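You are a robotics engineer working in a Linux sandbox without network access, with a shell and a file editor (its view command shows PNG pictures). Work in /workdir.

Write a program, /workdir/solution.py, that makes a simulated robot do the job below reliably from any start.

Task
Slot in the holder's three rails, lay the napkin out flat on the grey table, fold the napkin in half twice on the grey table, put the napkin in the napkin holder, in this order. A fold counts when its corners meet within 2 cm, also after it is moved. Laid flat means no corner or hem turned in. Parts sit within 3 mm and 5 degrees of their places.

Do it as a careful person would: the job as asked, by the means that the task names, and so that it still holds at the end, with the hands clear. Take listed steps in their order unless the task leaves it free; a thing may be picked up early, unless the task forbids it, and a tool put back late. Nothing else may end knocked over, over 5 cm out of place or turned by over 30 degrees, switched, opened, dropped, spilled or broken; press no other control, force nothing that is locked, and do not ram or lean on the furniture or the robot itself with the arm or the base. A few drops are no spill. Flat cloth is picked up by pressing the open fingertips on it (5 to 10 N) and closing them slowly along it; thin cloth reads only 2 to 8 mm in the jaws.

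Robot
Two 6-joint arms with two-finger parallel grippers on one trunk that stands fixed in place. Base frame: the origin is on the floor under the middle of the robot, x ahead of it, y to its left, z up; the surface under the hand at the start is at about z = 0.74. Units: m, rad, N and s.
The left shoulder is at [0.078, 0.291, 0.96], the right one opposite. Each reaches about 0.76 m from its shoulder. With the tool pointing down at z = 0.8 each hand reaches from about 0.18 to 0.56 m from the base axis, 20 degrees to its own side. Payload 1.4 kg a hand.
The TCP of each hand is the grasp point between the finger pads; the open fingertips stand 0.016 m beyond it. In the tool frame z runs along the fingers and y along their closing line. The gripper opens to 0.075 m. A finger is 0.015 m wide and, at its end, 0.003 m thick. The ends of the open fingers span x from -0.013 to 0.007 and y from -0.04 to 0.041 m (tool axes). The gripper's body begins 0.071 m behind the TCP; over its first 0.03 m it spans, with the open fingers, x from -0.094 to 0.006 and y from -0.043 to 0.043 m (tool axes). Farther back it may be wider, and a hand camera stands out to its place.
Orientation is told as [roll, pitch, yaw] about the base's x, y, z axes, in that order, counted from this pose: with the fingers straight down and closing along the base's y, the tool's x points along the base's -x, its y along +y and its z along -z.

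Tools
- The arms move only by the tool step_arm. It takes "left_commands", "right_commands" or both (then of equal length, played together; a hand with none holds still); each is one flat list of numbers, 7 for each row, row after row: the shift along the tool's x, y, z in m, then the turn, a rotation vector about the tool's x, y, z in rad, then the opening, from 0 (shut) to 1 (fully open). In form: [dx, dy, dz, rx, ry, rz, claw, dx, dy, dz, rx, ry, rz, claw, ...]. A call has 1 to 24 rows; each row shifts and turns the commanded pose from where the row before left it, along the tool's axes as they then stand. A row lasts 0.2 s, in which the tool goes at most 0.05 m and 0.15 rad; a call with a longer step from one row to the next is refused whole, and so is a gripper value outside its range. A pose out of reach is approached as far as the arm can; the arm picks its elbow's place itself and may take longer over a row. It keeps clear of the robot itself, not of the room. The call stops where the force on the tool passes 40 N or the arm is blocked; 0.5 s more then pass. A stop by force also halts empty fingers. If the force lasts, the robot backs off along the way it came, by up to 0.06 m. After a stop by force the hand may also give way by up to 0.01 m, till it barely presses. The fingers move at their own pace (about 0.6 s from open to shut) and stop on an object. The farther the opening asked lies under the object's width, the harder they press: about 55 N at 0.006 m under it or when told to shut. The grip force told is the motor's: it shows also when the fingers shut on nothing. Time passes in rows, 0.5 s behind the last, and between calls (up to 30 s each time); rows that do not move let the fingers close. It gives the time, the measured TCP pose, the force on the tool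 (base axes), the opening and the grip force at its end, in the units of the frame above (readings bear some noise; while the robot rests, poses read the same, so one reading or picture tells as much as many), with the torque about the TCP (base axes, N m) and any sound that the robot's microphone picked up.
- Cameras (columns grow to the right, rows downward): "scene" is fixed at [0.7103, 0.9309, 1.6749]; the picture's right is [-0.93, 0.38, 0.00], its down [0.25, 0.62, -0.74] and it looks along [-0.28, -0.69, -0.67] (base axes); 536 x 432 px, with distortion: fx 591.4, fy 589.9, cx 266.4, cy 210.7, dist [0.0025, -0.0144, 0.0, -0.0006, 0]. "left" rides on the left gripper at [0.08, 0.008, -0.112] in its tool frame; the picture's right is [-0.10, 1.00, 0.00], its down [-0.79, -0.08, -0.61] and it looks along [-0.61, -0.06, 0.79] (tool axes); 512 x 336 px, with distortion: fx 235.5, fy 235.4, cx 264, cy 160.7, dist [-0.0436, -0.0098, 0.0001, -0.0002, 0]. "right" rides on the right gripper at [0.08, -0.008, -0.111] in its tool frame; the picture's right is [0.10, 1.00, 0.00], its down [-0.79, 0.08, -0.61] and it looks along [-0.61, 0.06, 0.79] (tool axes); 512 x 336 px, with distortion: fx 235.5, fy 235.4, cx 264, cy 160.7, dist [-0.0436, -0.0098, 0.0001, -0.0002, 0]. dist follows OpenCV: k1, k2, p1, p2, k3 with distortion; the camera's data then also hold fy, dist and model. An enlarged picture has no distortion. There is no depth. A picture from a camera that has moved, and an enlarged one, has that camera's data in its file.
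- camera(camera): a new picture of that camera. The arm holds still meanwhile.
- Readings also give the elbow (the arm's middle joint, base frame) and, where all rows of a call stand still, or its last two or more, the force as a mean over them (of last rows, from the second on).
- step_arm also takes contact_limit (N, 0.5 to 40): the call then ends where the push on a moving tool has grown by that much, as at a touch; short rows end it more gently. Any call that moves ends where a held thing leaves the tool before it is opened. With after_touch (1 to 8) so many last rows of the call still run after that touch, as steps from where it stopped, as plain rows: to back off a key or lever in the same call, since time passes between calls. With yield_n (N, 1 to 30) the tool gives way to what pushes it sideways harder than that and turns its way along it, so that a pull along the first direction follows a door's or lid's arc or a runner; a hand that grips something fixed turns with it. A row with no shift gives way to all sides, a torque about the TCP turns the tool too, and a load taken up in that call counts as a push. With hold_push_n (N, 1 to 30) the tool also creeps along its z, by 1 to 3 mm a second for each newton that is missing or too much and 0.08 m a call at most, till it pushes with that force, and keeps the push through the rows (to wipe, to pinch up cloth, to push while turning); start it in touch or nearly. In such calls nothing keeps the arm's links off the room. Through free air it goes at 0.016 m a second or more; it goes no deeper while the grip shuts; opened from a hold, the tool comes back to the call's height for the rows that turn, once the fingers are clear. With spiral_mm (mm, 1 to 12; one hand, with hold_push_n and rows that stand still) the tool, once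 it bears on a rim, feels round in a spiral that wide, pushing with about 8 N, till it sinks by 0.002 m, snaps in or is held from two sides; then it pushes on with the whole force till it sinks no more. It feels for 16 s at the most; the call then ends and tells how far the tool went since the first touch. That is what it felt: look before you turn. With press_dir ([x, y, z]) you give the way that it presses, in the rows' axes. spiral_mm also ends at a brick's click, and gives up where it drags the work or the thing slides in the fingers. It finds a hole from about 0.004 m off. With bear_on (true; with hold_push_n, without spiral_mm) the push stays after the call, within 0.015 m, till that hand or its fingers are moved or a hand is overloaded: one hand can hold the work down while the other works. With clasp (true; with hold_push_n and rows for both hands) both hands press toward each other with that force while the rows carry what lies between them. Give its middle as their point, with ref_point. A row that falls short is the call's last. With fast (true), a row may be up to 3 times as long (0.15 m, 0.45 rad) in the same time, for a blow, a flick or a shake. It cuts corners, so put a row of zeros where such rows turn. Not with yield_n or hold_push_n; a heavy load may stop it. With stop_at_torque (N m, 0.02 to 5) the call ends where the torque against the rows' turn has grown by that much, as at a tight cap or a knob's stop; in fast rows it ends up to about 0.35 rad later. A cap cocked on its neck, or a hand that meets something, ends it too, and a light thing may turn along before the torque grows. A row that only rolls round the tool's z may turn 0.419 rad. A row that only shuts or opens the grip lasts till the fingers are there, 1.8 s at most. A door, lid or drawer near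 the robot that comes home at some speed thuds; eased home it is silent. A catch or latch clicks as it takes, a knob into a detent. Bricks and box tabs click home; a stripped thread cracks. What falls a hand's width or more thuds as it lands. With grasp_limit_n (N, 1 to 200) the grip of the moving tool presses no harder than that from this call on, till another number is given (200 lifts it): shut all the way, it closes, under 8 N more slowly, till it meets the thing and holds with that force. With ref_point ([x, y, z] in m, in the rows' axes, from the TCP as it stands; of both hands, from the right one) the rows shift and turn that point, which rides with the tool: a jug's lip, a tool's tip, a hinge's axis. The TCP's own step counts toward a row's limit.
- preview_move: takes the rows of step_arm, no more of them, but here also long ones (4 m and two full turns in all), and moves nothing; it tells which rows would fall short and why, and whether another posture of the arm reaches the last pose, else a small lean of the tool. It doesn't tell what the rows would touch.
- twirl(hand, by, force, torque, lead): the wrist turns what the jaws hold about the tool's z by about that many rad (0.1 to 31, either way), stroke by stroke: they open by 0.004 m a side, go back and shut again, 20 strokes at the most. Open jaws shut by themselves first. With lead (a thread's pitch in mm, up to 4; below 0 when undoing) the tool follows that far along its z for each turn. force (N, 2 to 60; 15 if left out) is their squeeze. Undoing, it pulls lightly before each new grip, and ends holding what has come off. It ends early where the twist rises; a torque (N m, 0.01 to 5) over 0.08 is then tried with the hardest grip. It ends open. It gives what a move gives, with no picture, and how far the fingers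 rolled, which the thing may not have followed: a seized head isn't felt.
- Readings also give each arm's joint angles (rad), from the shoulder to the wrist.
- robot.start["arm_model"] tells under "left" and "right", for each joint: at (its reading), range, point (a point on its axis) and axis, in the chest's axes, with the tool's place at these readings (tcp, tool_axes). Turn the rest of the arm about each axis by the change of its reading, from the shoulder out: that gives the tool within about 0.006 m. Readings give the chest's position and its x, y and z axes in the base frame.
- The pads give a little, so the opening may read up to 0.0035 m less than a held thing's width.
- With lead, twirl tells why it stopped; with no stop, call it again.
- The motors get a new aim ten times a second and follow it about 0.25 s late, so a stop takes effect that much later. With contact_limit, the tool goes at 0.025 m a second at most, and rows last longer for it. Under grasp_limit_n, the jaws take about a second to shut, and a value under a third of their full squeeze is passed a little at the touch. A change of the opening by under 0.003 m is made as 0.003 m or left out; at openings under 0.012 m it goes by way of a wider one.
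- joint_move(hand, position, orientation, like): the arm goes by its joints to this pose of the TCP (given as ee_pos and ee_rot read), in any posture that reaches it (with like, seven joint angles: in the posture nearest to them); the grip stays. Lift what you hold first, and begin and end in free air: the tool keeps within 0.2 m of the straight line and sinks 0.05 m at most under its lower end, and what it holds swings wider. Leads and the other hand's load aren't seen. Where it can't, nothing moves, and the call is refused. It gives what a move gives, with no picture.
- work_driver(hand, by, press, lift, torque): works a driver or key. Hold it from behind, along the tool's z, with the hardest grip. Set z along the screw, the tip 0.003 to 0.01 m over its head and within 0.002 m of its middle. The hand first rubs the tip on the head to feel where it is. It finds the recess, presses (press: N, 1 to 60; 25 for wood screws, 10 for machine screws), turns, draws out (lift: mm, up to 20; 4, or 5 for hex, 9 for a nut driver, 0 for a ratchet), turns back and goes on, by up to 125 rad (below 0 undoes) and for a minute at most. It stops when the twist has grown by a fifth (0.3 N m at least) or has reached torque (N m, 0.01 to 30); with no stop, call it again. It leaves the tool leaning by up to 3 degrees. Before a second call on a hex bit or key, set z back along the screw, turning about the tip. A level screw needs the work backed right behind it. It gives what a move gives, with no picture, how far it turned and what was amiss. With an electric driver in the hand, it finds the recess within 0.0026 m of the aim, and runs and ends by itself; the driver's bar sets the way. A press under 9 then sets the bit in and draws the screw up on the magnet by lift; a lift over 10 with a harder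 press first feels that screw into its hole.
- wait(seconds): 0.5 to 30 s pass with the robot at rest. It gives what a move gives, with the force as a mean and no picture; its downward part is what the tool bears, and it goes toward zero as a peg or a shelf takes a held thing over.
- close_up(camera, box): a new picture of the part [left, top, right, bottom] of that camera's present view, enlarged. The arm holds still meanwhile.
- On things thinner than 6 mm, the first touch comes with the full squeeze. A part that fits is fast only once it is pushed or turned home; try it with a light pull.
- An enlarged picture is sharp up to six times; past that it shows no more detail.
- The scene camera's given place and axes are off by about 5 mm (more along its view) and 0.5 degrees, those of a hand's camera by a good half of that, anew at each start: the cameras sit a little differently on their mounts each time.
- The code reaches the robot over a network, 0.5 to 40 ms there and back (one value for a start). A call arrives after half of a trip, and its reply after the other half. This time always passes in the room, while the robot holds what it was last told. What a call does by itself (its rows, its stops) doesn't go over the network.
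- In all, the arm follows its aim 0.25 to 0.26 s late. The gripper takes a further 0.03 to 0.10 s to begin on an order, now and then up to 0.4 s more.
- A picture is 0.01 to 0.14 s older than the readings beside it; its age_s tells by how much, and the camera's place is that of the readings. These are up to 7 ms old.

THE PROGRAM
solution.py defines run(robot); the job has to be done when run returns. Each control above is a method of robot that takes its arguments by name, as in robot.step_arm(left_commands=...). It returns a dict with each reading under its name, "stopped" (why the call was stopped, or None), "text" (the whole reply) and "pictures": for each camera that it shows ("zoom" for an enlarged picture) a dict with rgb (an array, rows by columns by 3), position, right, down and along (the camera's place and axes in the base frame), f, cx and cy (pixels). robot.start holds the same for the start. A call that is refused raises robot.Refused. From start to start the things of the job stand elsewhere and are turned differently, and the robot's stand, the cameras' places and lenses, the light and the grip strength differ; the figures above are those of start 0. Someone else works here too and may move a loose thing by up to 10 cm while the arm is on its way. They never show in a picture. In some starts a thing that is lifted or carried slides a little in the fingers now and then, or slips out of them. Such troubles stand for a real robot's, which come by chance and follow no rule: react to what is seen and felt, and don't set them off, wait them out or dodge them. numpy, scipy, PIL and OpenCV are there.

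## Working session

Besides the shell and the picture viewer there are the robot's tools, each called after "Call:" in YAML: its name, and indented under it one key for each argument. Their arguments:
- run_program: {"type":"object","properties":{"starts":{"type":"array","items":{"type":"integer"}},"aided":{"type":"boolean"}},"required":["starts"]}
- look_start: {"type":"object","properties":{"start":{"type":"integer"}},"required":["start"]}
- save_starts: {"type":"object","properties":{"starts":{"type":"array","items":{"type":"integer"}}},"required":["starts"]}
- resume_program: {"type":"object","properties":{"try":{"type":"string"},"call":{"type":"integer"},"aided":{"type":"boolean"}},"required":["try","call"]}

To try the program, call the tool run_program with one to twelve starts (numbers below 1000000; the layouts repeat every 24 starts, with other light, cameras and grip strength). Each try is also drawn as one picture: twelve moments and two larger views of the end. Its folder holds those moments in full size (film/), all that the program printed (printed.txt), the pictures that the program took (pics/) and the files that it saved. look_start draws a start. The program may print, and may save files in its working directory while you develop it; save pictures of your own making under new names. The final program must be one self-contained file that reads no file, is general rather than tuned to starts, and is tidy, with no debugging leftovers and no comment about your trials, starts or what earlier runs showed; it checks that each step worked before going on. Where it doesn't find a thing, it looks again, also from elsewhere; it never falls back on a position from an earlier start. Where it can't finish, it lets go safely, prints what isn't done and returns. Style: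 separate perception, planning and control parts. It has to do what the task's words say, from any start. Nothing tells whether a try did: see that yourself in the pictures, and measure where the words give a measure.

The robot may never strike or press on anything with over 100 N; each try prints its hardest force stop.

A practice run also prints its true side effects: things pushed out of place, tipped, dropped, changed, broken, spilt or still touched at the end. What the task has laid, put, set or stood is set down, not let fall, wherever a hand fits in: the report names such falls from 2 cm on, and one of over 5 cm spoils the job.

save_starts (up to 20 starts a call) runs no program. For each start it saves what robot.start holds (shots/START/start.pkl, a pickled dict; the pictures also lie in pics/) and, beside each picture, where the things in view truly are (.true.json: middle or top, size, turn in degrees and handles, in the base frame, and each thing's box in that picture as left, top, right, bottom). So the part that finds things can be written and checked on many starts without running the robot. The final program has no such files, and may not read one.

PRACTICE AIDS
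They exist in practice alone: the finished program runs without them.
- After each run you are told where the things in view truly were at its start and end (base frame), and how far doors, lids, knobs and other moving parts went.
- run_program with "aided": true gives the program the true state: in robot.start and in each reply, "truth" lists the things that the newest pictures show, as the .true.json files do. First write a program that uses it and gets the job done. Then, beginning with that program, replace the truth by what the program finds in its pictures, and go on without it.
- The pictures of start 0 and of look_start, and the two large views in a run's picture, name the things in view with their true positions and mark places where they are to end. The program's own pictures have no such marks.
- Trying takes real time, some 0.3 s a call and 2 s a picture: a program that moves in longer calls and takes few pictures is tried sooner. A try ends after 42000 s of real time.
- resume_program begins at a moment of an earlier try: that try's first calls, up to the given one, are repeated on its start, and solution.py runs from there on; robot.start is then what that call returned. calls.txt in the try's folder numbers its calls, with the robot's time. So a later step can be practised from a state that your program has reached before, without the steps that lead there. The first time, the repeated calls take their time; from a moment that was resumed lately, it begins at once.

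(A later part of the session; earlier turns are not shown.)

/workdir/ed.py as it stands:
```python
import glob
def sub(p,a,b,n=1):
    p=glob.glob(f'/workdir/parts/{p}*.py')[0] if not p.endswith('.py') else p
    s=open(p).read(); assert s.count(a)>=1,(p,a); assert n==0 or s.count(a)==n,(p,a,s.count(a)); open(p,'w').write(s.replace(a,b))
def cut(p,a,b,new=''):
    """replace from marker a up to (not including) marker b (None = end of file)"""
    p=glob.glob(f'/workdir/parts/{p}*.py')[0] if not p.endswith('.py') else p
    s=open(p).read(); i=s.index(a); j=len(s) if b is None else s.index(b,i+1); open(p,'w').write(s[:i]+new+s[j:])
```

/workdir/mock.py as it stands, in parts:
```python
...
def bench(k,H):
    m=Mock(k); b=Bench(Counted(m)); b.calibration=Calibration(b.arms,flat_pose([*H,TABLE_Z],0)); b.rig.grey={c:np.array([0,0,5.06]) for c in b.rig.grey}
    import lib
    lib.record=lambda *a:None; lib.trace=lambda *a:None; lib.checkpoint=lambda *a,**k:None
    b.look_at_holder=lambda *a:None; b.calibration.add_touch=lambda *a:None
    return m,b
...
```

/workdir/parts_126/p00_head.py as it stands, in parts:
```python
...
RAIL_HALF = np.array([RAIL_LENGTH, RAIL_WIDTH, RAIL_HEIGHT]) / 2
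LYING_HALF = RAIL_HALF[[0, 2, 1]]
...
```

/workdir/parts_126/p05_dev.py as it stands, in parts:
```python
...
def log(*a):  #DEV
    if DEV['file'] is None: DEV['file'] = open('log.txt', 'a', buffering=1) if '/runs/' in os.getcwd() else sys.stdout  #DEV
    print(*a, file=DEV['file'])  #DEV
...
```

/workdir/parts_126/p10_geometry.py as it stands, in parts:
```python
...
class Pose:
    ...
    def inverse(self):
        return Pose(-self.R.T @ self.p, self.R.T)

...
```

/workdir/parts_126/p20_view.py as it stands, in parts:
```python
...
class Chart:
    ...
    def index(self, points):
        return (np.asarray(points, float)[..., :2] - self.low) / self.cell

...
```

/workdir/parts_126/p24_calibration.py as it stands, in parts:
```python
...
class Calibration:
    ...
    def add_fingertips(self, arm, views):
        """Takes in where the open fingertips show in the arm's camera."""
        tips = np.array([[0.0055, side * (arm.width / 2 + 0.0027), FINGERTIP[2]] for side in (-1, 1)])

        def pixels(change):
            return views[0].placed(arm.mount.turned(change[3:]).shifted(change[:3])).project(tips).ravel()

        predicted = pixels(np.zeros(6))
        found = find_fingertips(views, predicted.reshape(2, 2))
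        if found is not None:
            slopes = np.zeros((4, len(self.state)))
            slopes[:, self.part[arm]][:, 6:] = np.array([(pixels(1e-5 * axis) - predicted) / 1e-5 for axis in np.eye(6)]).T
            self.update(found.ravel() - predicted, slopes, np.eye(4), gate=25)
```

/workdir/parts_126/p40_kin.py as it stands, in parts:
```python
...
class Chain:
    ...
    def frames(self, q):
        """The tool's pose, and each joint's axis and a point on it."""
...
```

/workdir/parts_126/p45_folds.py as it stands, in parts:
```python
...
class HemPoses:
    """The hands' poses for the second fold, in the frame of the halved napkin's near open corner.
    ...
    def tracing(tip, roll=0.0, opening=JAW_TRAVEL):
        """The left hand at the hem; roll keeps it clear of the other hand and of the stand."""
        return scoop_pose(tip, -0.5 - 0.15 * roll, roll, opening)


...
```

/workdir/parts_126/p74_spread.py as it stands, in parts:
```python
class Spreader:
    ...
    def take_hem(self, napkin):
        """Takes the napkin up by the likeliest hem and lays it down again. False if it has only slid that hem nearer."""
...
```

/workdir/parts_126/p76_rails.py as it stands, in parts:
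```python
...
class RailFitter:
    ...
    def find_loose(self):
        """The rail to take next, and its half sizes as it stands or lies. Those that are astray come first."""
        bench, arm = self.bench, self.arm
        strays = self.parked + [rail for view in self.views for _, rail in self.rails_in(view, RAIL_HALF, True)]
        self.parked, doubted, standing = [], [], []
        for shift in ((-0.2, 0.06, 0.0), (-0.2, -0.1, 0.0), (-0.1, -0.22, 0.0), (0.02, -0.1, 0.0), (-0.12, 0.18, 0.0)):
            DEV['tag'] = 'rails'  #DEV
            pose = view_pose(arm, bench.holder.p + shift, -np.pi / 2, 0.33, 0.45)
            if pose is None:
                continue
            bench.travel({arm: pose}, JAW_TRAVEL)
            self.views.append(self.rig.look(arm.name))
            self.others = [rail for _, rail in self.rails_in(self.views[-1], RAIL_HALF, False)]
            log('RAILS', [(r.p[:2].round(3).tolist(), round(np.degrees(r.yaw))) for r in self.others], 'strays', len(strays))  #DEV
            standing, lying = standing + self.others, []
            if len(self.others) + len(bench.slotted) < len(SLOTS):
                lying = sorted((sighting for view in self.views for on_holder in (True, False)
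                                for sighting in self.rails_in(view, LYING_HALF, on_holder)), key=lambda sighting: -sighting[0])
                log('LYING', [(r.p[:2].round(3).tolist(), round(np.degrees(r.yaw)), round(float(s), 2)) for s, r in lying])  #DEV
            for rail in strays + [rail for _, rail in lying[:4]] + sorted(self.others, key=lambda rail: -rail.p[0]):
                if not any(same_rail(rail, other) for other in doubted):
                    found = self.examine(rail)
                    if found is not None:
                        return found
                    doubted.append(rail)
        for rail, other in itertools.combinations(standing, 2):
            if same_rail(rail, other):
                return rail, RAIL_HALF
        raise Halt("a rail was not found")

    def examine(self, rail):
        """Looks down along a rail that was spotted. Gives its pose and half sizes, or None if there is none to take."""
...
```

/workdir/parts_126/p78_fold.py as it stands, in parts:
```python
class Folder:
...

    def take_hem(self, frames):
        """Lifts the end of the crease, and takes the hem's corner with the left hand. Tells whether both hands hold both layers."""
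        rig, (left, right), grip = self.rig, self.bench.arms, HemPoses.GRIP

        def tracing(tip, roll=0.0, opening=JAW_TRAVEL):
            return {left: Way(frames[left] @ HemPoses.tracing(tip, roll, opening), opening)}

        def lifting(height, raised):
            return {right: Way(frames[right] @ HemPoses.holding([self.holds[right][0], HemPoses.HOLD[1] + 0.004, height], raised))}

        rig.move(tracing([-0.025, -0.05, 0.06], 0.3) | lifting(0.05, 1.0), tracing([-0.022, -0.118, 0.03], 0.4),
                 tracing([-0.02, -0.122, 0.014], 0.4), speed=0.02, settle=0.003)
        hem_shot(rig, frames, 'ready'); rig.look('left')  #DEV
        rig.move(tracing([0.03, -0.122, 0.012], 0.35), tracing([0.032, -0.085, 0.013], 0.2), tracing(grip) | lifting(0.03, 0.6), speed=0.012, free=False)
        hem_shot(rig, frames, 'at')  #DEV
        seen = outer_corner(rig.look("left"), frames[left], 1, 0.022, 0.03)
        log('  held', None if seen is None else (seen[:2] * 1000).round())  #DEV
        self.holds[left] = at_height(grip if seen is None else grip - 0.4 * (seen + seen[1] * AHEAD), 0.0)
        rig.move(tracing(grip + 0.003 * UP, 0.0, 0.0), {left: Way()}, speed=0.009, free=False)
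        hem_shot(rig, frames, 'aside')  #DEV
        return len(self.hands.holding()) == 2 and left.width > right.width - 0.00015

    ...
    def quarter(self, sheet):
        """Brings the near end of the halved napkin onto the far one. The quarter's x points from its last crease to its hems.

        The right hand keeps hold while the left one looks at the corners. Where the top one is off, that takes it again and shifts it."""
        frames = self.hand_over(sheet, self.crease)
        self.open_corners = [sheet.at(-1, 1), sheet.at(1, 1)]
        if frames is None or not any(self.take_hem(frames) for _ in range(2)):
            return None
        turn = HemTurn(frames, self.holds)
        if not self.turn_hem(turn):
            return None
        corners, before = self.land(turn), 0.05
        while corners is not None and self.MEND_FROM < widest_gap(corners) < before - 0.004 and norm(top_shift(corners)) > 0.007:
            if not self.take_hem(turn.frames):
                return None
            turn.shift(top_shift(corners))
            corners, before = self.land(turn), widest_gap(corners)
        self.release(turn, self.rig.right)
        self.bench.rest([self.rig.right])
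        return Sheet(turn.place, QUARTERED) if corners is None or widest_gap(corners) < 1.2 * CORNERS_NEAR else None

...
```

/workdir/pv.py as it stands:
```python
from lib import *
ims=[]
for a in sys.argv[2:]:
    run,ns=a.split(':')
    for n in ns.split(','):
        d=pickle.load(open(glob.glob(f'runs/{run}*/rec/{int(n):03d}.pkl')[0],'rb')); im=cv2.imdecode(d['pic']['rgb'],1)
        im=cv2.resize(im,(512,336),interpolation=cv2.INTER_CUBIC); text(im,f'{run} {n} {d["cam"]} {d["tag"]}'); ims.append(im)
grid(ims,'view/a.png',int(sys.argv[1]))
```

```bash
cd /workdir && python - <<'E'
from ed import *
sub('p76',"self.parked, doubted, standing = [], [], []","self.parked, doubted, standing, lying = [], [], [], []")
sub('p76',"""                    if found is not None:
                        return found
                    doubted.append(rail)""","""                    if found is not None or any(rail is seen and score > 0.92 for score, seen in lying):
                        return found or (rail, LYING_HALF)
                    doubted.append(rail)""")
sub('p76',"""                return rail, RAIL_HALF
        raise Halt""","""                return rail, RAIL_HALF
        if lying and lying[0][0] > 0.7:
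            return lying[0][1], LYING_HALF
        raise Halt""")
E
for s in 271 274; do grep -v "^    t=\|cal chi\|RESYNC" runs/126_start$s/log.txt | awk '/^FOLD1/{p=1} p{print} /^FOLD2/{p=0; print ""}' | grep -v "^NAPKIN" | cut -c1-200 | head -75; done
```

```text
FOLD1 True
CHECKPOINT half_380 call 380
  pic 89 right before
  pic 90 scene z-before
HEM before 0.0022 0.041 [[305, 0, 1], [326, -36, 1], [-10, -15, 5], [-27, -28, 10], [16, -145, 38], [92, -187, 68]]
  pic 91 right trace
  depth right -0.012
  pic 92 left corner
  corner left (-1, 1) 152 [-26.7   6.4   0. ] 0.046
  FELT 3.9
  pic 93 scene z-ready
HEM ready 0.0732 0.002 [[327, -14, -3], [345, -51, -3], [13, -15, 0], [-3, -28, 6], [3, -119, 44], [62, -139, 49]]
  pic 94 left ready
  pic 95 scene z-at
HEM at 0.0732 0.002 [[327, -14, -3], [345, -51, -3], [13, -14, 0], [-3, -27, 6], [46, -51, 46], [61, -139, 29]]
  pic 96 left at
  held [  0. -10.]
  pic 97 scene z-aside
HEM aside 0.0 0.002 [[327, -14, -3], [345, -51, -3], [13, -14, 0], [-3, -27, 6], [26, -41, 12], [61, -140, 29]]
  pic 98 scene z-ready
HEM ready 0.075 0.002 [[327, -14, -3], [345, -50, -3], [12, -15, 1], [-4, -28, 7], [4, -119, 44], [61, -140, 49]]
  pic 99 left ready
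  pic 100 scene z-at
HEM at 0.075 0.002 [[327, -14, -3], [345, -50, -3], [40, 10, 11], [-3, -29, 6], [47, -52, 47], [61, -139, 29]]
  pic 101 left at
  held [  1. -11.]
  pic 102 scene z-aside
HEM aside 0.0 0.002 [[327, -14, -3], [345, -50, -3], [33, 10, -1], [-3, -28, 6], [27, -42, 13], [61, -139, 28]]
FOLD2 False

FOLD1 True
CHECKPOINT half_824 call 824
  pic 186 right before
  pic 187 scene z-before
HEM before 0.0018 0.041 [[324, -14, 1], [326, -35, 4], [-9, -6, 2], [-13, -9, 2], [14, -141, 34], [90, -188, 69]]
  pic 188 right trace
  depth right -0.012
  pic 189 left corner
  corner left (-1, 1) 141 [-8.3 13.8  0. ] -0.021
  FELT 2.9
  pic 190 scene z-ready
HEM ready 0.0728 0.002 [[329, -32, -2], [331, -54, 1], [-4, -17, -1], [-8, -22, -1], [6, -119, 46], [42, -148, 50]]
  pic 191 left ready
  pic 192 scene z-at
HEM at 0.0728 0.002 [[329, -32, -2], [331, -54, 1], [5, 3, 6], [-7, -18, 1], [46, -51, 46], [41, -147, 30]]
  pic 193 left at
  held [ 5. 16.]
  pic 194 scene z-aside
HEM aside 0.0017 0.002 [[329, -32, -2], [331, -54, 1], [5, -1, 7], [-7, -18, 1], [27, -43, 14], [41, -147, 30]]
  pic 195 scene z-ready
HEM ready 0.0749 0.002 [[328, -32, -2], [329, -53, 1], [-4, -10, -2], [-9, -22, 1], [4, -121, 46], [39, -149, 49]]
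  pic 196 left ready
  pic 197 scene z-at
HEM at 0.0749 0.002 [[328, -33, -2], [329, -53, 1], [2, 0, 6], [-8, -20, 1], [46, -52, 46], [41, -147, 29]]
  pic 198 left at
  held [ 3. 13.]
  pic 199 scene z-aside
HEM aside 0.0017 0.002 [[328, -33, -2], [329, -53, 1], [4, -1, 10], [-8, -18, 1], [27, -44, 14], [41, -147, 29]]
FOLD2 False

FOLD1 True
CHECKPOINT half_1390 call 1390
watchdog
FOLD1 True
CHECKPOINT half_271 call 271
  pic 71 right before
  pic 72 scene z-before
HEM before 0.002 0.0407 [[0, -5, 4], [329, -7, 1], [333, -7, 1], [15, -8, 13], [16, -143, 39], [89, -188, 67]]
  pic 73 right trace
  depth right -0.003483161888267872
  pic 74 left corner
  corner left (-1, 1) 126 [-1.5  3.5  0. ] 0.058
  FELT 7.5
  pic 75 scene z-ready
HEM ready 0.0728 0.0018 [[-11, -20, -4], [320, -13, -6], [324, -14, -6], [6, -22, 6], [3, -118, 44], [43, -138, 44]]
  pic 76 left ready
  pic 77 scene z-at
HEM at 0.0728 0.0018 [[37, 5, 11], [321, -14, -6], [325, -15, -6], [49, -2, 21], [46, -52, 43], [42, -137, 24]]
  pic 78 left at
  held [20.  4.]
  pic 79 scene z-aside
HEM aside 0.0022 0.0018 [[41, 3, 19], [321, -14, -6], [325, -15, -6], [46, -4, 28], [28, -43, 14], [41, -137, 24]]
  pic 80 scene z-at0.32
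HEM at0.32 0.0022 0.0018 [[-100, -3, 351], [-98, -41, 27], [-75, -27, 29], [-91, -10, 353], [-113, -45, 343], [-110, -138, 301]]
  pic 81 right at0.32
  hang [0.008  0.0154 0.    ] 0.015
  pic 82 scene z-at0.32
HEM at0.32 0.0022 0.0018 [[-98, -2, 346], [-79, -56, 23], [-66, -40, 25], [-90, -10, 348], [-113, -44, 336], [-110, -139, 304]]
  pic 83 right at0.32
  hang [ 0.0213 -0.0002  0.    ] 0.0065301577341445125
  pic 84 scene z-at0.12
HEM at0.12 0.0022 0.0018 [[130, -3, 133], [38, -78, -6], [65, -51, -6], [138, -12, 137], [117, -44, 125], [134, -137, 107]]
  pic 85 left at0.12
  pic 86 right at0.12
  lower {'left': None, 'right': array([ 61., -33.])}
  pic 87 scene z-at0.065
HEM at0.065 0.0022 0.0018 [[77, -3, 78], [-23, -45, -6], [3, -18, -6], [82, -13, 85], [63, -45, 70], [85, -138, 56]]
  pic 88 left at0.065
  pic 89 right at0.065
  lower {'left': None, 'right': None}
  pic 90 scene z-at0.012
HEM at0.012 0.0022 0.0018 [[27, -2, 12], [-23, -45, -6], [3, -18, -6], [34, -10, 26], [17, -44, 12], [38, -138, 3]]
  pic 91 scene z-land
HEM land 0.0022 0.0018 [[26, -1, 12], [-23, -45, -6], [3, -18, -6], [34, -9, 25], [17, -44, 13], [42, -138, 8]]
  pic 92 scene z-left
HEM left 0.0416 0.0018 [[18, -3, -6], [-24, -45, -6], [2, -18, -6], [20, -9, 6], [-12, 29, 86], [42, -138, 8]]
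  pic 93 left w-mend
  pic 94 left s-mend
MEND 42 [-26. -23.] [[13.0, -14.0], [7.0, -14.0], [-18.0, -42.0]]
  pic 95 scene z-ready
HEM ready 0.073 0.0018 [[6, -16, -10], [-22, -45, -10], [4, -18, -10], [8, -25, 2], [1, -119, 44], [45, -138, 44]]
  pic 96 left ready
  pic 97 scene z-at
HEM at 0.073 0.0018 [[34, 2, 3], [-20, -41, -10], [6, -15, -10], [45, -3, 20], [45, -51, 40], [40, -137, 21]]
  pic 98 left at
  held [-9.  3.]
  pic 99 scene z-aside
HEM aside 0.0022 0.0018 [[31, -2, 15], [-20, -41, -10], [6, -14, -10], [45, -7, 31], [29, -44, 17], [40, -137, 21]]
  pic 100 scene z-at0.012
HEM at0.012 0.0022 0.0018 [[29, -8, 11], [-1, -18, -6], [29, 5, -6], [45, -11, 28], [29, -46, 15], [41, -137, 8]]
  pic 101 scene z-land
HEM land 0.0022 0.0018 [[30, -7, 12], [-1, -18, -6], [29, 5, -6], [46, -10, 28], [31, -45, 16], [41, -137, 8]]
  pic 102 scene z-left
HEM left 0.0416 0.0018 [[21, 2, -6], [-2, -17, -6], [28, 5, -6], [25, -7, 8], [-1, 29, 88], [41, -136, 8]]
  pic 103 left w-mend
  pic 104 left s-mend
MEND 37 [ 8. 14.] [[15.0, -16.0], [27.0, 4.0], [19.0, -0.0], [-2.0, -19.0]]
  pic 105 scene z-ready
HEM ready 0.0726 0.0018 [[3, -18, -9], [-1, -17, -10], [30, 5, -10], [8, -25, 2], [3, -119, 45], [45, -138, 44]]
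  pic 106 left ready
  pic 107 scene z-at
HEM at 0.0726 0.0018 [[43, -1, 9], [1, -15, -10], [31, 6, -10], [41, -13, 24], [47, -49, 38], [41, -137, 20]]
  pic 108 left at
  held [-12.   4.]
  pic 109 scene z-aside
HEM aside 0.002 0.0018 [[40, -5, 20], [1, -15, -10], [32, 6, -10], [34, -16, 38], [29, -42, 18], [41, -137, 20]]
  pic 110 scene z-at0.012
HEM at0.012 0.002 0.0018 [[43, -5, 17], [-7, -29, -6], [22, -5, -6], [36, -16, 35], [31, -43, 13], [37, -137, 5]]
```

```bash
cd /workdir && grep -v "^    t=\|cal chi\|RESYNC" runs/126_start274/log.txt | awk '/^FOLD1/{p++} p==2{print} /^FOLD2/{if(p==2)p=3}' | grep -v "^NAPKIN" | cut -c1-200 | head -30; python pv.py 3 126_start271:90,93,94,95,96,187,190,191,193
```

```text
FOLD1 True
CHECKPOINT half_1102 call 1102
  pic 247 right before
  pic 248 scene z-before
HEM before 0.002 0.0409 [[316, -11, 7], [319, -17, 9], [-10, -4, 1], [-3, -25, 9], [22, -141, 35], [92, -188, 67]]
  pic 249 right trace
  depth right -0.021016295432473596
  pic 250 left corner
  corner left (-1, 1) 149 [-15.3  10.    0. ] -0.018
  FELT 7.0
  pic 251 scene z-ready
HEM ready 0.073 0.0018 [[314, -34, 0], [316, -40, 2], [-15, -18, -6], [-9, -32, 3], [5, -119, 48], [39, -143, 45]]
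  pic 252 left ready
  pic 253 scene z-at
HEM at 0.073 0.0018 [[315, -34, 0], [316, -40, 2], [-9, -24, -6], [0, -23, 7], [45, -52, 44], [41, -144, 23]]
  pic 254 left at
  held [-14. -10.]
  pic 255 scene z-aside
HEM aside 0.0 0.0018 [[315, -34, 0], [316, -40, 2], [-9, -24, -6], [0, -23, 7], [28, -43, 15], [41, -144, 23]]
  pic 256 scene z-ready
HEM ready 0.075 0.0018 [[315, -34, 0], [316, -40, 2], [-12, -21, -6], [-4, -24, 5], [6, -118, 47], [40, -145, 44]]
  pic 257 left ready
  pic 258 scene z-at
HEM at 0.075 0.0018 [[314, -34, 0], [316, -40, 2], [-10, -22, -6], [53, -4, 10], [44, -51, 44], [41, -144, 24]]
  pic 259 left at
  held [-7. -9.]
  pic 260 scene z-aside
HEM aside 0.0015 0.0018 [[314, -34, 0], [316, -40, 2], [-10, -21, -6], [51, -7, 16], [26, -42, 15], [41, -144, 24]]
FOLD2 False
```

View /workdir/view/a.png

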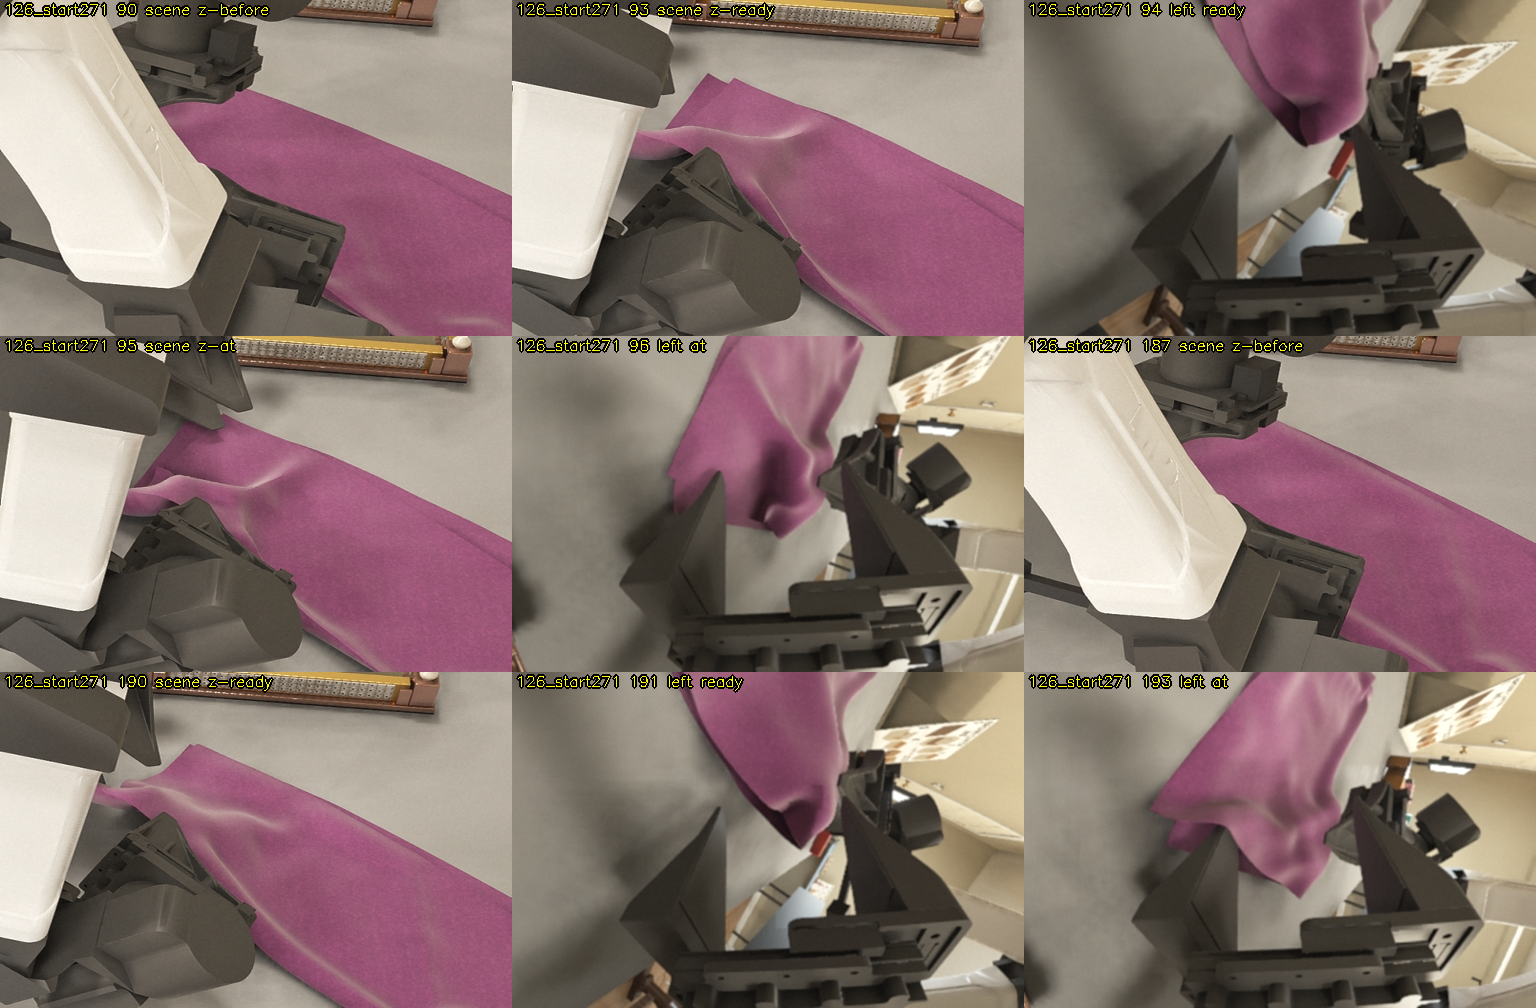

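```bash
cd /workdir && cat > th.py <<'E'
import glob,re,sys,json
for d in sorted(sum((glob.glob('runs/'+g) for g in sys.argv[1:]),[])):
    row=None; out=[]
    for l in open(d+'/log.txt'):
        if l.startswith('  depth right'): row=[d[5:].replace('start',''),'end%4.0f'%(1000*float(l.split()[2]))]; n=0
        elif row is None: continue
        elif l.startswith('  corner left'): row.append('c'+'%4.0f%4.0f'%tuple(map(float,re.search(r'\[(.*)\]',l)[1].split()[:2])))
        elif l.startswith('  FELT'): row.append('felt%3.0f'%float(l.split()[1]))
        elif l.startswith('HEM ready') and n==0:
            P=json.loads(l[l.index('['):]); near=[p for p in P[:4] if p[0]<150]; row.append('R%4d%5d%3d'%tuple(P[5])+' cor '+' '.join('%4d%4d%3d'%tuple(p) for p in near)); n=1
        elif l.startswith('HEM aside'): row.append('w'+l.split()[2][4:]+'/'+l.split()[3][4:])
        elif l.startswith(('HEM at0.32','FOLD2')): print(' '.join(row), 'FAIL'*l.startswith('F')); row=None
E
python th.py '11[78]_*' '12[236]_*'
```

```text
117_185 end -14 c -18  -2 R  48 -132 46 cor   -6 -11  1   -3 -13  2 w2/19 
118_188 end -10 c  -6   4 R  44 -137 48 cor   -2  -3  1    0  -3  2 w23/2 
118_188 end  -4 c -10 -13 R  51 -121 47 cor   -1  -9  1    6  -4  4 w2/2 
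118_189 end -11 c -10  -6 R  46 -128 46 cor  -14  -5  6  -11  -5  1 w22/19 
118_189 end -12 c -15  -6 R  49 -129 46 cor  -18  -8  3  -14 -15  1 w22/19 
118_190 end -12 c -21   2 R  55 -135 48 cor    0 -12  1  -10 -19  1 w19/19 
118_191 end  -8 c -14  -1 R  52 -134 47 cor   10  -2  1   -2  -4  1 w22/2 
118_192 end  -5 c  -8  -1 R  49 -132 46 cor    0  -5  6   14  -2  9 w21/18 
118_193 end -11 c -10  -2 R  41 -133 47 cor   -1  -6  1    2  -7  1 w16/2 
118_194 end  -7 c -13 -15 R  52 -118 47 cor    0   3  9   -3   3  1 w2/18 
118_194 end  -7 c -11  -6 R  50 -128 47 cor   -4   1  2   -4  -2  1 w22/19 
122_216 end  -2 c -12  -2 felt  4 R  56 -131 49 cor   -5  -7  2    6 -12  1 w21/18 
122_217 end -13 c -12  -4 felt  2 R  46 -130 51 cor    0 -16 -1   22 -28 -1 w22/18 
122_220 end  -3 c -14   5 FAIL
122_220 end  -8 c -10  -3 felt  2 R  46 -131 50 cor    7  -2 -2    6  -1  1 w22/22 
122_222 end -11 c -18  -0 felt  0 R  52 -134 51 cor  -12 -12  2   -9 -22  1 w21/19 
122_222 end  -8 c -16  -7 felt -0 R  50 -128 52 cor   -9  -8  2   -5 -16  1 w21/19 
122_224 end  -6 c -10  -1 felt -1 R  49 -133 53 cor  -11  -9  5  -15 -12  2 w21/18 
122_228 end -14 c -12  -3 felt -1 R  40 -133 49 cor  -23  -7  6   -1 -27  3 w22/19 
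122_230 end   3 c -13 -14 felt  0 R  59 -120 53 cor   -5 -21  2    0 -17  3 w23/2 
122_232 end  -7 c  -8   2 felt  2 R  45 -137 48 cor   -5  -9 -1   -6 -10 -1 w21/17 
122_232 end  -7 c  -6  -1 felt  2 R  44 -133 50 cor   16  -5 20   -6  -5  9 w21/21 
122_234 end  -7 c  -9  -5 felt  2 R  50 -127 48 cor   -3 -12  4   -2 -11  3 w22/2 
122_236 end -10 c  -8  -2 felt  2 R  43 -134 51 cor   -9  -7  1   -6  -6  3 w22/2 
122_236 end  -6 c -14 -11 felt  0 R  52 -125 50 cor    1  -1  5   -7  -6  4 w22/17 
122_238 end -18 c -18  18 felt -1 R  46 -151 54 cor  -20 -13  2  -26 -49  3 w16/18 
122_238 end  -8 c -15   0 felt -2 R  53 -133 52 cor  -15 -14  3  -23 -49  3 w18/21 
123_241 end  -9 c -17 -16 felt  0 R  55 -118 54 cor   -1 -13  1    3 -18  1 w22/17 
123_241 end  -6 c  -4  -2 felt -0 R  44 -132 52 cor   -3  -8  2   -2  -9  1 w22/17 
123_243 end -13 c -15  -3 felt  5 R  49 -130 48 cor    0   3 -4    8   0 -4 w22/2 
123_245 end  -7 c -17 -13 felt  3 R  52 -122 47 cor  -10 -15 -1   -5 -11  0 w2/18 
123_247 end -12 c -25   4 felt  4 R  59 -138 47 cor    8  -8 10    2 -20  9 w17/19 
123_247 end -26 c  -5   7 felt  4 R  25 -141 48 cor   -6  -8 -3    7 -12 -3 w22/19 
123_249 end  -8 c -21 -13 felt  1 R  59 -120 50 cor  -13 -17  0   -5 -14  1 w19/19 
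123_250 end -12 c -15   9 felt  4 R  48 -144 47 cor  -12 -23 -3    3 -15 -3 w16/19 
123_251 end  -9 c  -2   3 felt  3 R  39 -137 49 cor  -16  -9 -2  -16  -7 -2 w22/19 
123_251 end -14 c  -5   0 felt  1 R  36 -134 52 cor  -16  -4  2  -11  -5  1 w22/19 
123_253 end -16 c -17   1 felt  3 R  46 -135 49 cor   -1 -15 15   -9 -10 -2 w22/18 
123_255 end   5 c  -6  -2 felt  2 R  51 -133 48 cor    5  -8  2    1  -9 -1 w21/18 
123_255 end   5 c -21  -2 FAIL
123_257 end  -5 c -13  -4 felt  2 R  53 -130 50 cor  -12 -13 -1    3 -12 -1 w2/17 
123_257 end  -7 c -12  -5 felt  2 R  50 -129 49 cor  -15  -7  6  -12 -15  2 w22/2 
123_259 end -11 c -16 -10 felt  3 R  52 -124 49 cor   -2   0  7    4  -5  3 w22/18 
123_263 end  -9 c -13  -4 felt  2 R  48 -131 50 cor   -3  -6  0   -7 -12 -1 w22/19 
123_263 end -14 c -17  -2 felt  2 R  47 -133 48 cor   -2  -5 -1   -1 -10 -1 w22/19 
126_264 end  -5 c  -9  -7 felt  3 R  49 -127 49 cor   -7 -12 -2   -1  -8 -2 w24/18 
126_264 end  -1 c -10  -3 felt  3 R  53 -130 50 cor   -5 -11 -2    3  -8 -2 w21/18 
126_265 end  -8 c -10  -6 felt  2 R  46 -129 50 cor    1 -11  1   -1  -8  1 w22/17 
126_266 end -17 c -20  -5 felt  2 R  48 -129 50 cor    1   1  8    5   1 -1 w21/19 
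126_267 end -13 c  -8   2 felt  3 R  39 -136 49 cor    1  -6 -2   -1  -8 -2 w21/19 
126_268 end -10 c -34 -17 felt  3 R  71 -116 48 cor    5 -22 -1   16 -12  1 w23/19 
126_270 end  -5 c -19  -1 felt -2 R  59 -132 52 cor  -11 -22  3    1  -8  3 w2/2 
126_271 end -12 c -27   6 felt  4 R  62 -139 49 cor   13 -15  0   -3 -28  6 w/2 w/2 FAIL
126_271 end -12 c  -8  14 felt  3 R  42 -148 50 cor   -4 -17 -1   -8 -22 -1 w17/2 w17/2 FAIL
126_272 end  -8 c -16  -5 felt  0 R  54 -128 52 cor  -17 -17  1  -12 -18  2 w21/18 
126_274 end  -3 c  -2   4 felt  8 R  43 -138 44 cor  -11 -20 -4    6 -22  6 w22/18 
126_274 end -21 c -15  10 felt  7 R  39 -143 45 cor  -15 -18 -6   -9 -32  3 w/18 w15/18 FAIL
126_278 end  -1 c -20 -15 felt  3 R  63 -120 49 cor   -2 -24  4    8 -15 -2 w2/19 
126_278 end  -9 c -13 -11 felt  3 R  48 -124 46 cor   -1 -11  1    2 -13 -2 w17/19 w22/19 
126_279 end  -1 c  -8  -1 felt  1 R  54 -132 49 cor   -2 -18  5    1 -16  0 w22/18 
```

```bash
cd /workdir && python - <<'E'
from ed import *
sub('p78','''    def take_hem(self, frames):
        """Lifts the end of the crease, and takes the hem's corner with the left hand. Tells whether both hands hold both layers."""
        rig, (left, right), grip = self.rig, self.bench.arms, HemPoses.GRIP
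''','''    def take_hem(self, frames, aside=0.009):
        """Lifts the end of the crease, and takes the hem's corner with the left hand. Tells whether both hands hold both layers.

        The left finger goes under the hem no farther aside than this from the right hand."""
        rig, (left, right), grip = self.rig, self.bench.arms, HemPoses.GRIP
        entry = min(-0.122, (frames[left].inverse() @ frames[right] @ HemPoses.HOLD)[1] + aside)
''')
sub('p78','tracing([-0.022, -0.118, 0.03], 0.4),','tracing([-0.022, entry + 0.004, 0.03], 0.4),')
sub('p78','tracing([-0.02, -0.122, 0.014], 0.4)','tracing([-0.02, entry, 0.014], 0.4)')
sub('p78','tracing([0.03, -0.122, 0.012], 0.35)','tracing([0.03, entry, 0.012], 0.35)')
sub('p78','any(self.take_hem(frames) for _ in range(2))','any(self.take_hem(frames, aside) for aside in (0.009, 0.0))')
E
grep -v "^    t=\|cal chi\|RESYNC" runs/126_start278/log.txt | awk '/^FOLD1/{p++} p==2{print}' | grep  "^HEM\|pic\|held\|MEND" | cut -c1-170 | head -70
```

```text
  pic 162 right before
  pic 163 scene z-before
HEM before 0.0019 0.0408 [[330, -18, 1], [328, -13, 1], [-9, -20, 3], [-5, -22, 1], [22, -142, 35], [88, -191, 68]]
  pic 164 right trace
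  pic 165 left corner
  pic 166 scene z-ready
HEM ready 0.0729 0.0019 [[338, -9, -2], [336, -5, -2], [-1, -11, 1], [2, -13, -2], [6, -119, 47], [48, -124, 46]]
  pic 167 left ready
  pic 168 scene z-at
HEM at 0.0729 0.0019 [[338, -9, -2], [336, -5, -2], [15, 8, 19], [6, -2, -2], [48, -51, 47], [50, -122, 27]]
  pic 169 left at
  held [-2. 13.]
  pic 170 scene z-aside
HEM aside 0.0017 0.0019 [[338, -9, -2], [336, -6, -2], [16, 6, 24], [6, -3, -2], [29, -43, 16], [50, -122, 27]]
  pic 171 scene z-ready
HEM ready 0.075 0.0019 [[337, -9, -2], [336, -5, -2], [-2, -10, -1], [0, -12, -2], [4, -119, 47], [49, -123, 48]]
  pic 172 left ready
  pic 173 scene z-at
HEM at 0.075 0.0019 [[337, -9, -2], [336, -5, -2], [13, 9, 20], [14, -5, -2], [47, -52, 47], [52, -120, 33]]
  pic 174 left at
  held [ 5. 11.]
  pic 175 scene z-aside
HEM aside 0.0022 0.0019 [[337, -10, -2], [336, -5, -2], [15, 9, 23], [15, -6, 3], [29, -45, 18], [53, -119, 32]]
  pic 176 scene z-at0.32
HEM at0.32 0.0022 0.0019 [[-89, -14, 24], [-90, -6, 27], [-116, 0, 362], [-128, -6, 334], [-112, -54, 340], [-106, -126, 306]]
  pic 177 right at0.32
  pic 178 scene z-at0.12
HEM at0.12 0.0022 0.0019 [[23, -27, 1], [38, -19, -2], [108, -4, 141], [101, -15, 115], [119, -49, 125], [133, -125, 110]]
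  pic 179 left at0.12
  pic 180 right at0.12
  pic 181 scene z-at0.065
HEM at0.065 0.0022 0.0019 [[-8, -11, 1], [7, -3, -2], [53, 0, 80], [54, -10, 53], [67, -47, 67], [82, -124, 61]]
  pic 182 left at0.065
  pic 183 right at0.065
  pic 184 scene z-at0.012
HEM at0.012 0.0022 0.0019 [[-7, -9, -2], [10, 1, -2], [6, 2, 25], [11, -6, -1], [20, -48, 11], [36, -126, 13]]
  pic 185 scene z-land
HEM land 0.0022 0.0019 [[-7, -9, -2], [10, 1, -2], [6, 2, 25], [11, -6, -1], [21, -47, 14], [40, -125, 12]]
  pic 186 scene z-left
HEM left 0.0415 0.0019 [[-7, -9, -2], [10, 1, -2], [1, 1, 2], [34, 0, -1], [-5, 24, 94], [43, -125, 12]]
  pic 187 left w-mend
  pic 188 left s-mend
MEND 12 [-2. -3.] [[1.0, 0.0], [2.0, 1.0], [-6.0, -8.0]]
  pic 189 left s-mend
  pic 190 scene z-check
  pic 191 scene z-check
  pic 192 scene z-check
  pic 193 scene z-check
  pic 194 right w-table-top
  pic 195 right s-table-top
  pic 196 left over
  pic 197 left under
  pic 198 scene z-under
HEM under 0.041 0.0585 [[135, -82, 1], [118, -91, 1], [127, -90, 6], [95, -88, 2], [-1, -27, 28], [46, 19, 6]]
  pic 199 scene z-tow
  pic 200 scene z-laid
  pic 201 left z-laid
  pic 202 scene z-inside
  pic 203 left w-holder-top
  pic 204 left s-holder-top
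  pic 205 left w-holder-low
  pic 206 left s-holder-low
  pic 207 left inspect
  pic 208 left inspect
```

```bash
cd /workdir && python pv.py 3 126_start278:174,175,185,186,188,195,203,204,206
```

```text
(no output)
```

View /workdir/view/a.png

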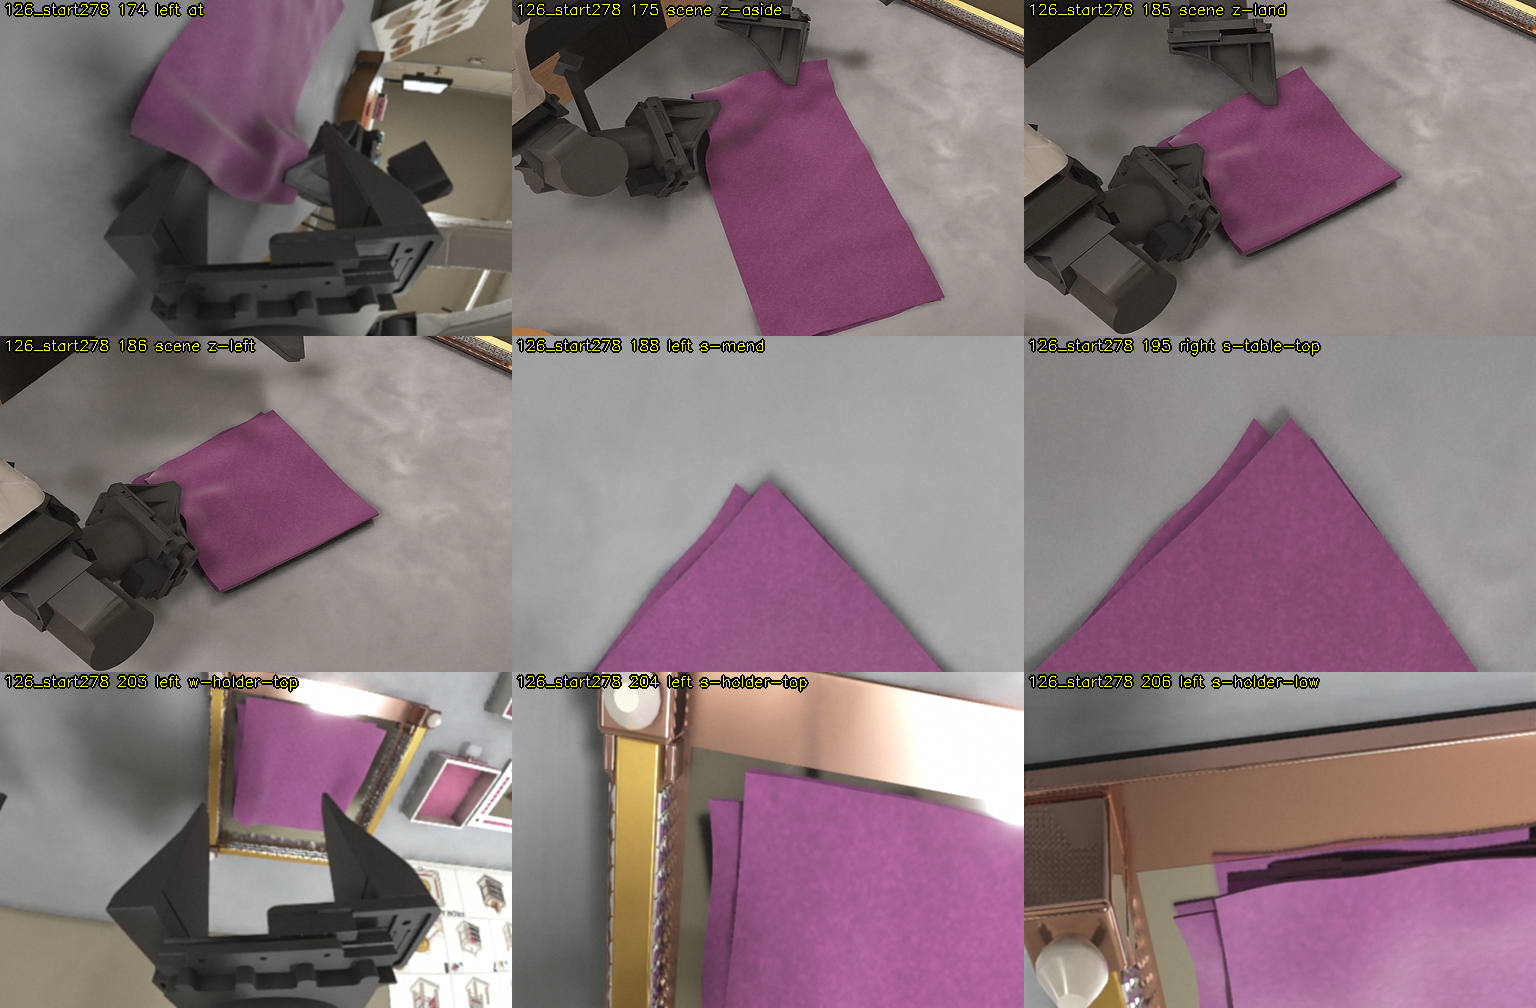

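```bash
cd /workdir && cat > th2.py <<'E'
import glob,re,sys,json,numpy as np
for d in sorted(sum((glob.glob('runs/'+g) for g in sys.argv[1:]),[])):
    row=None
    for l in open(d+'/log.txt'):
        if l.startswith('  depth right'): row={}
        elif row is None: continue
        elif l.startswith('  held'): row['held']=l.split('held')[1].strip()
        elif l.startswith('HEM '):
            row[l.split()[1]]=np.array(json.loads(l[l.index('['):]))
            if l.startswith('HEM left'):
                P=row['at0.065']; i=sorted(np.argsort(P[:4,2])[2:],key=lambda k:-P[k,2])
                print(d[5:].replace('start',''),'%12s'%row['held'],'L1-tip %4d%4d%4d |'%tuple(P[i[0]]-P[4]),' |'.join('%4d%4d%4d'%tuple(row[k][i[1]]-row[k][i[0]]) for k in ('before','aside','at0.065','land','left')),'| L1 move %4d%4d'%tuple((row['left']-row['land'])[i[0],:2])); row=None
E
echo "held, L1-tip, L2-L1: before aside .065 land left"; python th2.py '118_*' '12[236]_*'
```

```text
held, L1-tip, L2-L1: before aside .065 land leftTraceback (most recent call last):
  File "/workdir/th2.py", line 12, in <module>
    print(d[5:].replace('start',''),'%12s'%row['held'],'L1-tip %4d%4d%4d |'%tuple(P[i[0]]-P[4]),' |'.join('%4d%4d%4d'%tuple(row[k][i[1]]-row[k][i[0]]) for k in ('before','aside','at0.065','land','left')),'| L1 move %4d%4d'%tuple((row['left']-row['land'])[i[0],:2])); row=None
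                                           ~~~^^^^^^^^
KeyError: 'held'
```

```bash
cd /workdir && python th2.py '12[236]_*'
```

```text
Traceback (most recent call last):
  File "/workdir/th2.py", line 12, in <module>
    print(d[5:].replace('start',''),'%12s'%row['held'],'L1-tip %4d%4d%4d |'%tuple(P[i[0]]-P[4]),' |'.join('%4d%4d%4d'%tuple(row[k][i[1]]-row[k][i[0]]) for k in ('before','aside','at0.065','land','left')),'| L1 move %4d%4d'%tuple((row['left']-row['land'])[i[0],:2])); row=None
                                                                                                ~~~~~~~~~^^^^^^^^^^^^^^^^^^^^^^^^^^^^^^^^^^^^^^^^^^^^^^^^^^^^^^^^^^^^^^^^^^^^^^^^^^^^^^^^^^^^^^^^^^^^^^^^^^
  File "/workdir/th2.py", line 12, in <genexpr>
    print(d[5:].replace('start',''),'%12s'%row['held'],'L1-tip %4d%4d%4d |'%tuple(P[i[0]]-P[4]),' |'.join('%4d%4d%4d'%tuple(row[k][i[1]]-row[k][i[0]]) for k in ('before','aside','at0.065','land','left')),'| L1 move %4d%4d'%tuple((row['left']-row['land'])[i[0],:2])); row=None
                                                                                                                            ~~~^^^
KeyError: 'before'
```

```bash
cd /workdir && sed -i "s/('before','aside'/('ready','aside'/" th2.py; python th2.py '12[236]_*'
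```

```text
122_217    [10. 13.] L1-tip   -6  47  13 |   22 -12   0 |  12 -13  -6 |   5 -12 -17 |   5 -18 -17 |  11   2   0 | L1 move  -13  -5
122_220    [ 5. 14.] L1-tip   -2  50  20 |    1  -1  -3 |  -2  -6 -14 |  -4  -2 -13 |  -1  -2 -13 |   1   0  -3 | L1 move   -8   4
122_222  [ 14. -13.] L1-tip  -21  34  21 |    3 -10  -1 |   5  -2  -4 |   4  -3  -5 |   5  -2  -4 |   4  -4  -2 | L1 move   -7  12
122_222    [13. -3.] L1-tip  -18  38  23 |    4  -8  -1 |   5   0  -6 |   4  -1  -6 |   6  -2  -6 |  12   1  -1 | L1 move  -16   6
122_224    [13.  6.] L1-tip  -15  45  26 |   -4  -3  -3 |  -6   1 -15 |  -9   2 -15 | -11  -3 -23 |  -2   2  -6 | L1 move  -13   6
122_228    [12.  9.] L1-tip  -28  55  15 |   22 -20  -3 |  14 -13  -8 |  12 -12  -7 |  10 -13 -13 |  10  -7  -4 | L1 move  -19  -6
122_230      [2. 6.] L1-tip   -7  37  23 |   -5  -4  -1 |  -4   0  -3 |  -3   0  -1 |  -5   0  -3 |  -7  -3  -1 | L1 move   -8   7
122_232      [8. 5.] L1-tip  -13  46  20 |   -1  -1   0 |  -4  -7 -16 |  -5  -3 -14 |  -5  -7 -18 |  -2  -1  -1 | L1 move  -10   3
122_232    [18.  8.] L1-tip  -18  53  10 |   22   0  11 |  18  -6  14 |  18   3  -1 |  16   1   2 |  23   3  12 | L1 move  -11   0
122_234    [12. 10.] L1-tip  -10  48  15 |    1   1  -1 |   3  -1  -4 |   0  -2  -8 |   1  -3  -7 |   1   1   0 | L1 move   -8   0
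122_236    [15. 14.] L1-tip   -2  55  17 |   -3  -1  -2 |  -5   1  -5 | -12   1  -7 |  -9   3  -5 |   0   2  -1 | L1 move  -20  -3
122_236    [10.  8.] L1-tip  -11  53  13 |    8   5   1 |   7   1  -1 |   6   1  -2 |   6   1  -2 |   8   1  13 | L1 move   -7   5
122_238    [14. 24.] L1-tip  -28  55  -6 |  335 -17   0 | 313 -41 -11 | -56  -3 -52 |  -9   2  -3 | -10   0  -3 | L1 move    0   1
122_238    [15.  9.] L1-tip  -39   4  12 |    8  35   0 |  10  45  -5 |   7  44 -10 |   9  44  -8 |   8  37   4 | L1 move   -1  11
123_241      [4. 8.] L1-tip  -19  40  -4 |    4  -5   0 |   6   4  -2 |   4  -3  -9 |   8   3  -2 |   7  -2   1 | L1 move   -2   8
123_241      [5. 8.] L1-tip  -12  49  18 |    1  -1  -1 |  -2  -8 -13 |  -4 -10 -11 |  -5 -10 -15 |   5   0   0 | L1 move  -16  -8
123_243    [ 9. 21.] L1-tip  -11  56  -2 |    8  -3   0 |   5  -7  -9 |  -7 -40 -18 |   8  -5  -4 |   5  -2   0 | L1 move    4  11
123_245    [ 8. 11.] L1-tip  -21  40   6 |    5   4   1 |  18   5   5 |  21   7  -2 |  15   9   2 |  13   4   4 | L1 move   -5   5
123_247    [16. 21.] L1-tip  -10  52  -6 |   -6 -12  -1 | -14 -20   0 |  21 -85 -61 |  65 -84  -8 |  71 -83  -3 | L1 move   -6  -1
123_247    [11.  3.] L1-tip  -18  45  19 |   13  -4   0 |  15  -3  -4 |  15  -3 -10 |  16  -2  -6 |  19   3   2 | L1 move  -12  -6
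123_249      [9. 7.] L1-tip   -8  49  12 |   -8  -3  -1 |  -8   0  -1 | -11  -1  -1 |  -8  -1   4 |  -4   1  -1 | L1 move  -13   0
123_251      [9. 3.] L1-tip  -27  48  12 |    0  -2   0 |  -2  -1  -3 |  -4  -6  -8 |   0   0  -4 |  -4  -2  -2 | L1 move  -10   3
123_251    [ 7. 14.] L1-tip  -16  61  15 |    5  -1  -1 |   3  -4  -4 |   1  -5  -4 |   4  -3  -4 |  -1  -4  -2 | L1 move   -9 -10
123_253    [11.  9.] L1-tip   -7  51  15 |   -8   5 -17 | -12   0  -8 | -11  -2  -4 | -13   0  -9 | -13  -1 -14 | L1 move   -9  -2
123_255      [4. 8.] L1-tip   -2  46  15 |   -4  -1  -3 |  -9  -1  -3 | -13  -4  -3 | -13  -5  -5 |  -6  -2  -1 | L1 move  -12   2
123_257    [ 8. 12.] L1-tip  -21  48  16 |   15   1   0 |  11  -2 -23 |  10  -3 -20 |  14  -1 -16 |  25   2   2 | L1 move  -11  -2
123_257    [12. 18.] L1-tip  -35  47  -4 |    3  -8  -4 |   5  -6  -3 |  10  -7 -11 |  11  -4 -13 |   6   0 -13 | L1 move   -2  -9
123_259    [16. 19.] L1-tip   -3  60   9 |    6  -5  -4 |   4  -6  -2 |   1  -5  -8 |   3  -6  -2 |   2  -4  -3 | L1 move   -4   1
123_263      [5. 9.] L1-tip   -7  47  19 |   -4  -6  -1 |  -4  -6  -2 |  -5  -5  -2 |  -5  -6  -2 |  -2  -6  -1 | L1 move  -15  -3
123_263    [15. 12.] L1-tip   -6  51  16 |    1  -5   0 |  -4 -13  -9 |  -6 -12  -9 |  -5 -15 -10 |  -1  -4   0 | L1 move  -11   1
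126_264    [ 7. -5.] L1-tip  -13  51  13 |   -6  -4   0 |   5   0 -11 |   4  -3 -14 |   6  -1 -13 |  15   2  -8 | L1 move   -3   4
126_264      [9. 6.] L1-tip  -17  45  13 |    8   3   0 |   9   3   1 |   8   1  -3 |   8   1  -2 |  14   4  -5 | L1 move   -9   5
126_265    [ 3. 13.] L1-tip   -3  44  21 |   -2   3   0 | -10   4 -15 |  -7   8 -11 |  -2   6  -6 |  -1   3  -6 | L1 move  -19  -1
126_266    [12. 22.] L1-tip  -13  55   1 |    4   0  -9 |   0  -4 -11 |  -5 -13 -15 |   6  -3 -10 |   0  -1 -12 | L1 move   -3   0
126_267      [5. 7.] L1-tip   -4  53  22 |   -2  -2   0 |  -4  -2 -11 |  -8  -2 -15 |  -6  -1 -15 |  -1   0  -1 | L1 move  -18  -1
126_268    [18.  9.] L1-tip    4  39  23 |   11  10   2 |  -2   9 -17 |  -1   5 -10 |  -1   5 -11 |   4   3  -3 | L1 move  -11  13
126_270    [22. -8.] L1-tip  -21  30  20 |   12  14   0 |  11  11  -2 |  13  11  -4 |  11  11  -2 |   3   6   1 | L1 move   -7   8
126_272      [6. 4.] L1-tip  -19  39  16 |   -5   1  -1 | -10   1  -6 | -13  -3  -7 |  -8   2   1 |  -9   3  -1 | L1 move   -5   3
126_274    [20.  4.] L1-tip   19  32  15 |  -17   2 -10 |  -5   7  -9 |  -5  10  -7 |  -8   8 -13 |  -2   6 -12 | L1 move  -14   0
126_278    [10. 18.] L1-tip   -7  37  24 |   10   9  -6 |   3  -2 -19 |   8   2 -13 |   1  -2 -25 |   3   2  -9 | L1 move  -11   6
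126_278    [ 5. 11.] L1-tip  -14  47  13 |    2  -2  -1 |   0 -15 -20 |   1 -10 -27 |   5  -8 -26 |  33  -1  -3 | L1 move   -5  -1
126_279    [10.  5.] L1-tip   -9  36  22 |    3   2  -5 |   0   2 -13 |  -4   0 -14 |  -1   0 -14 |   5   1  -6 | L1 move  -14   7
```

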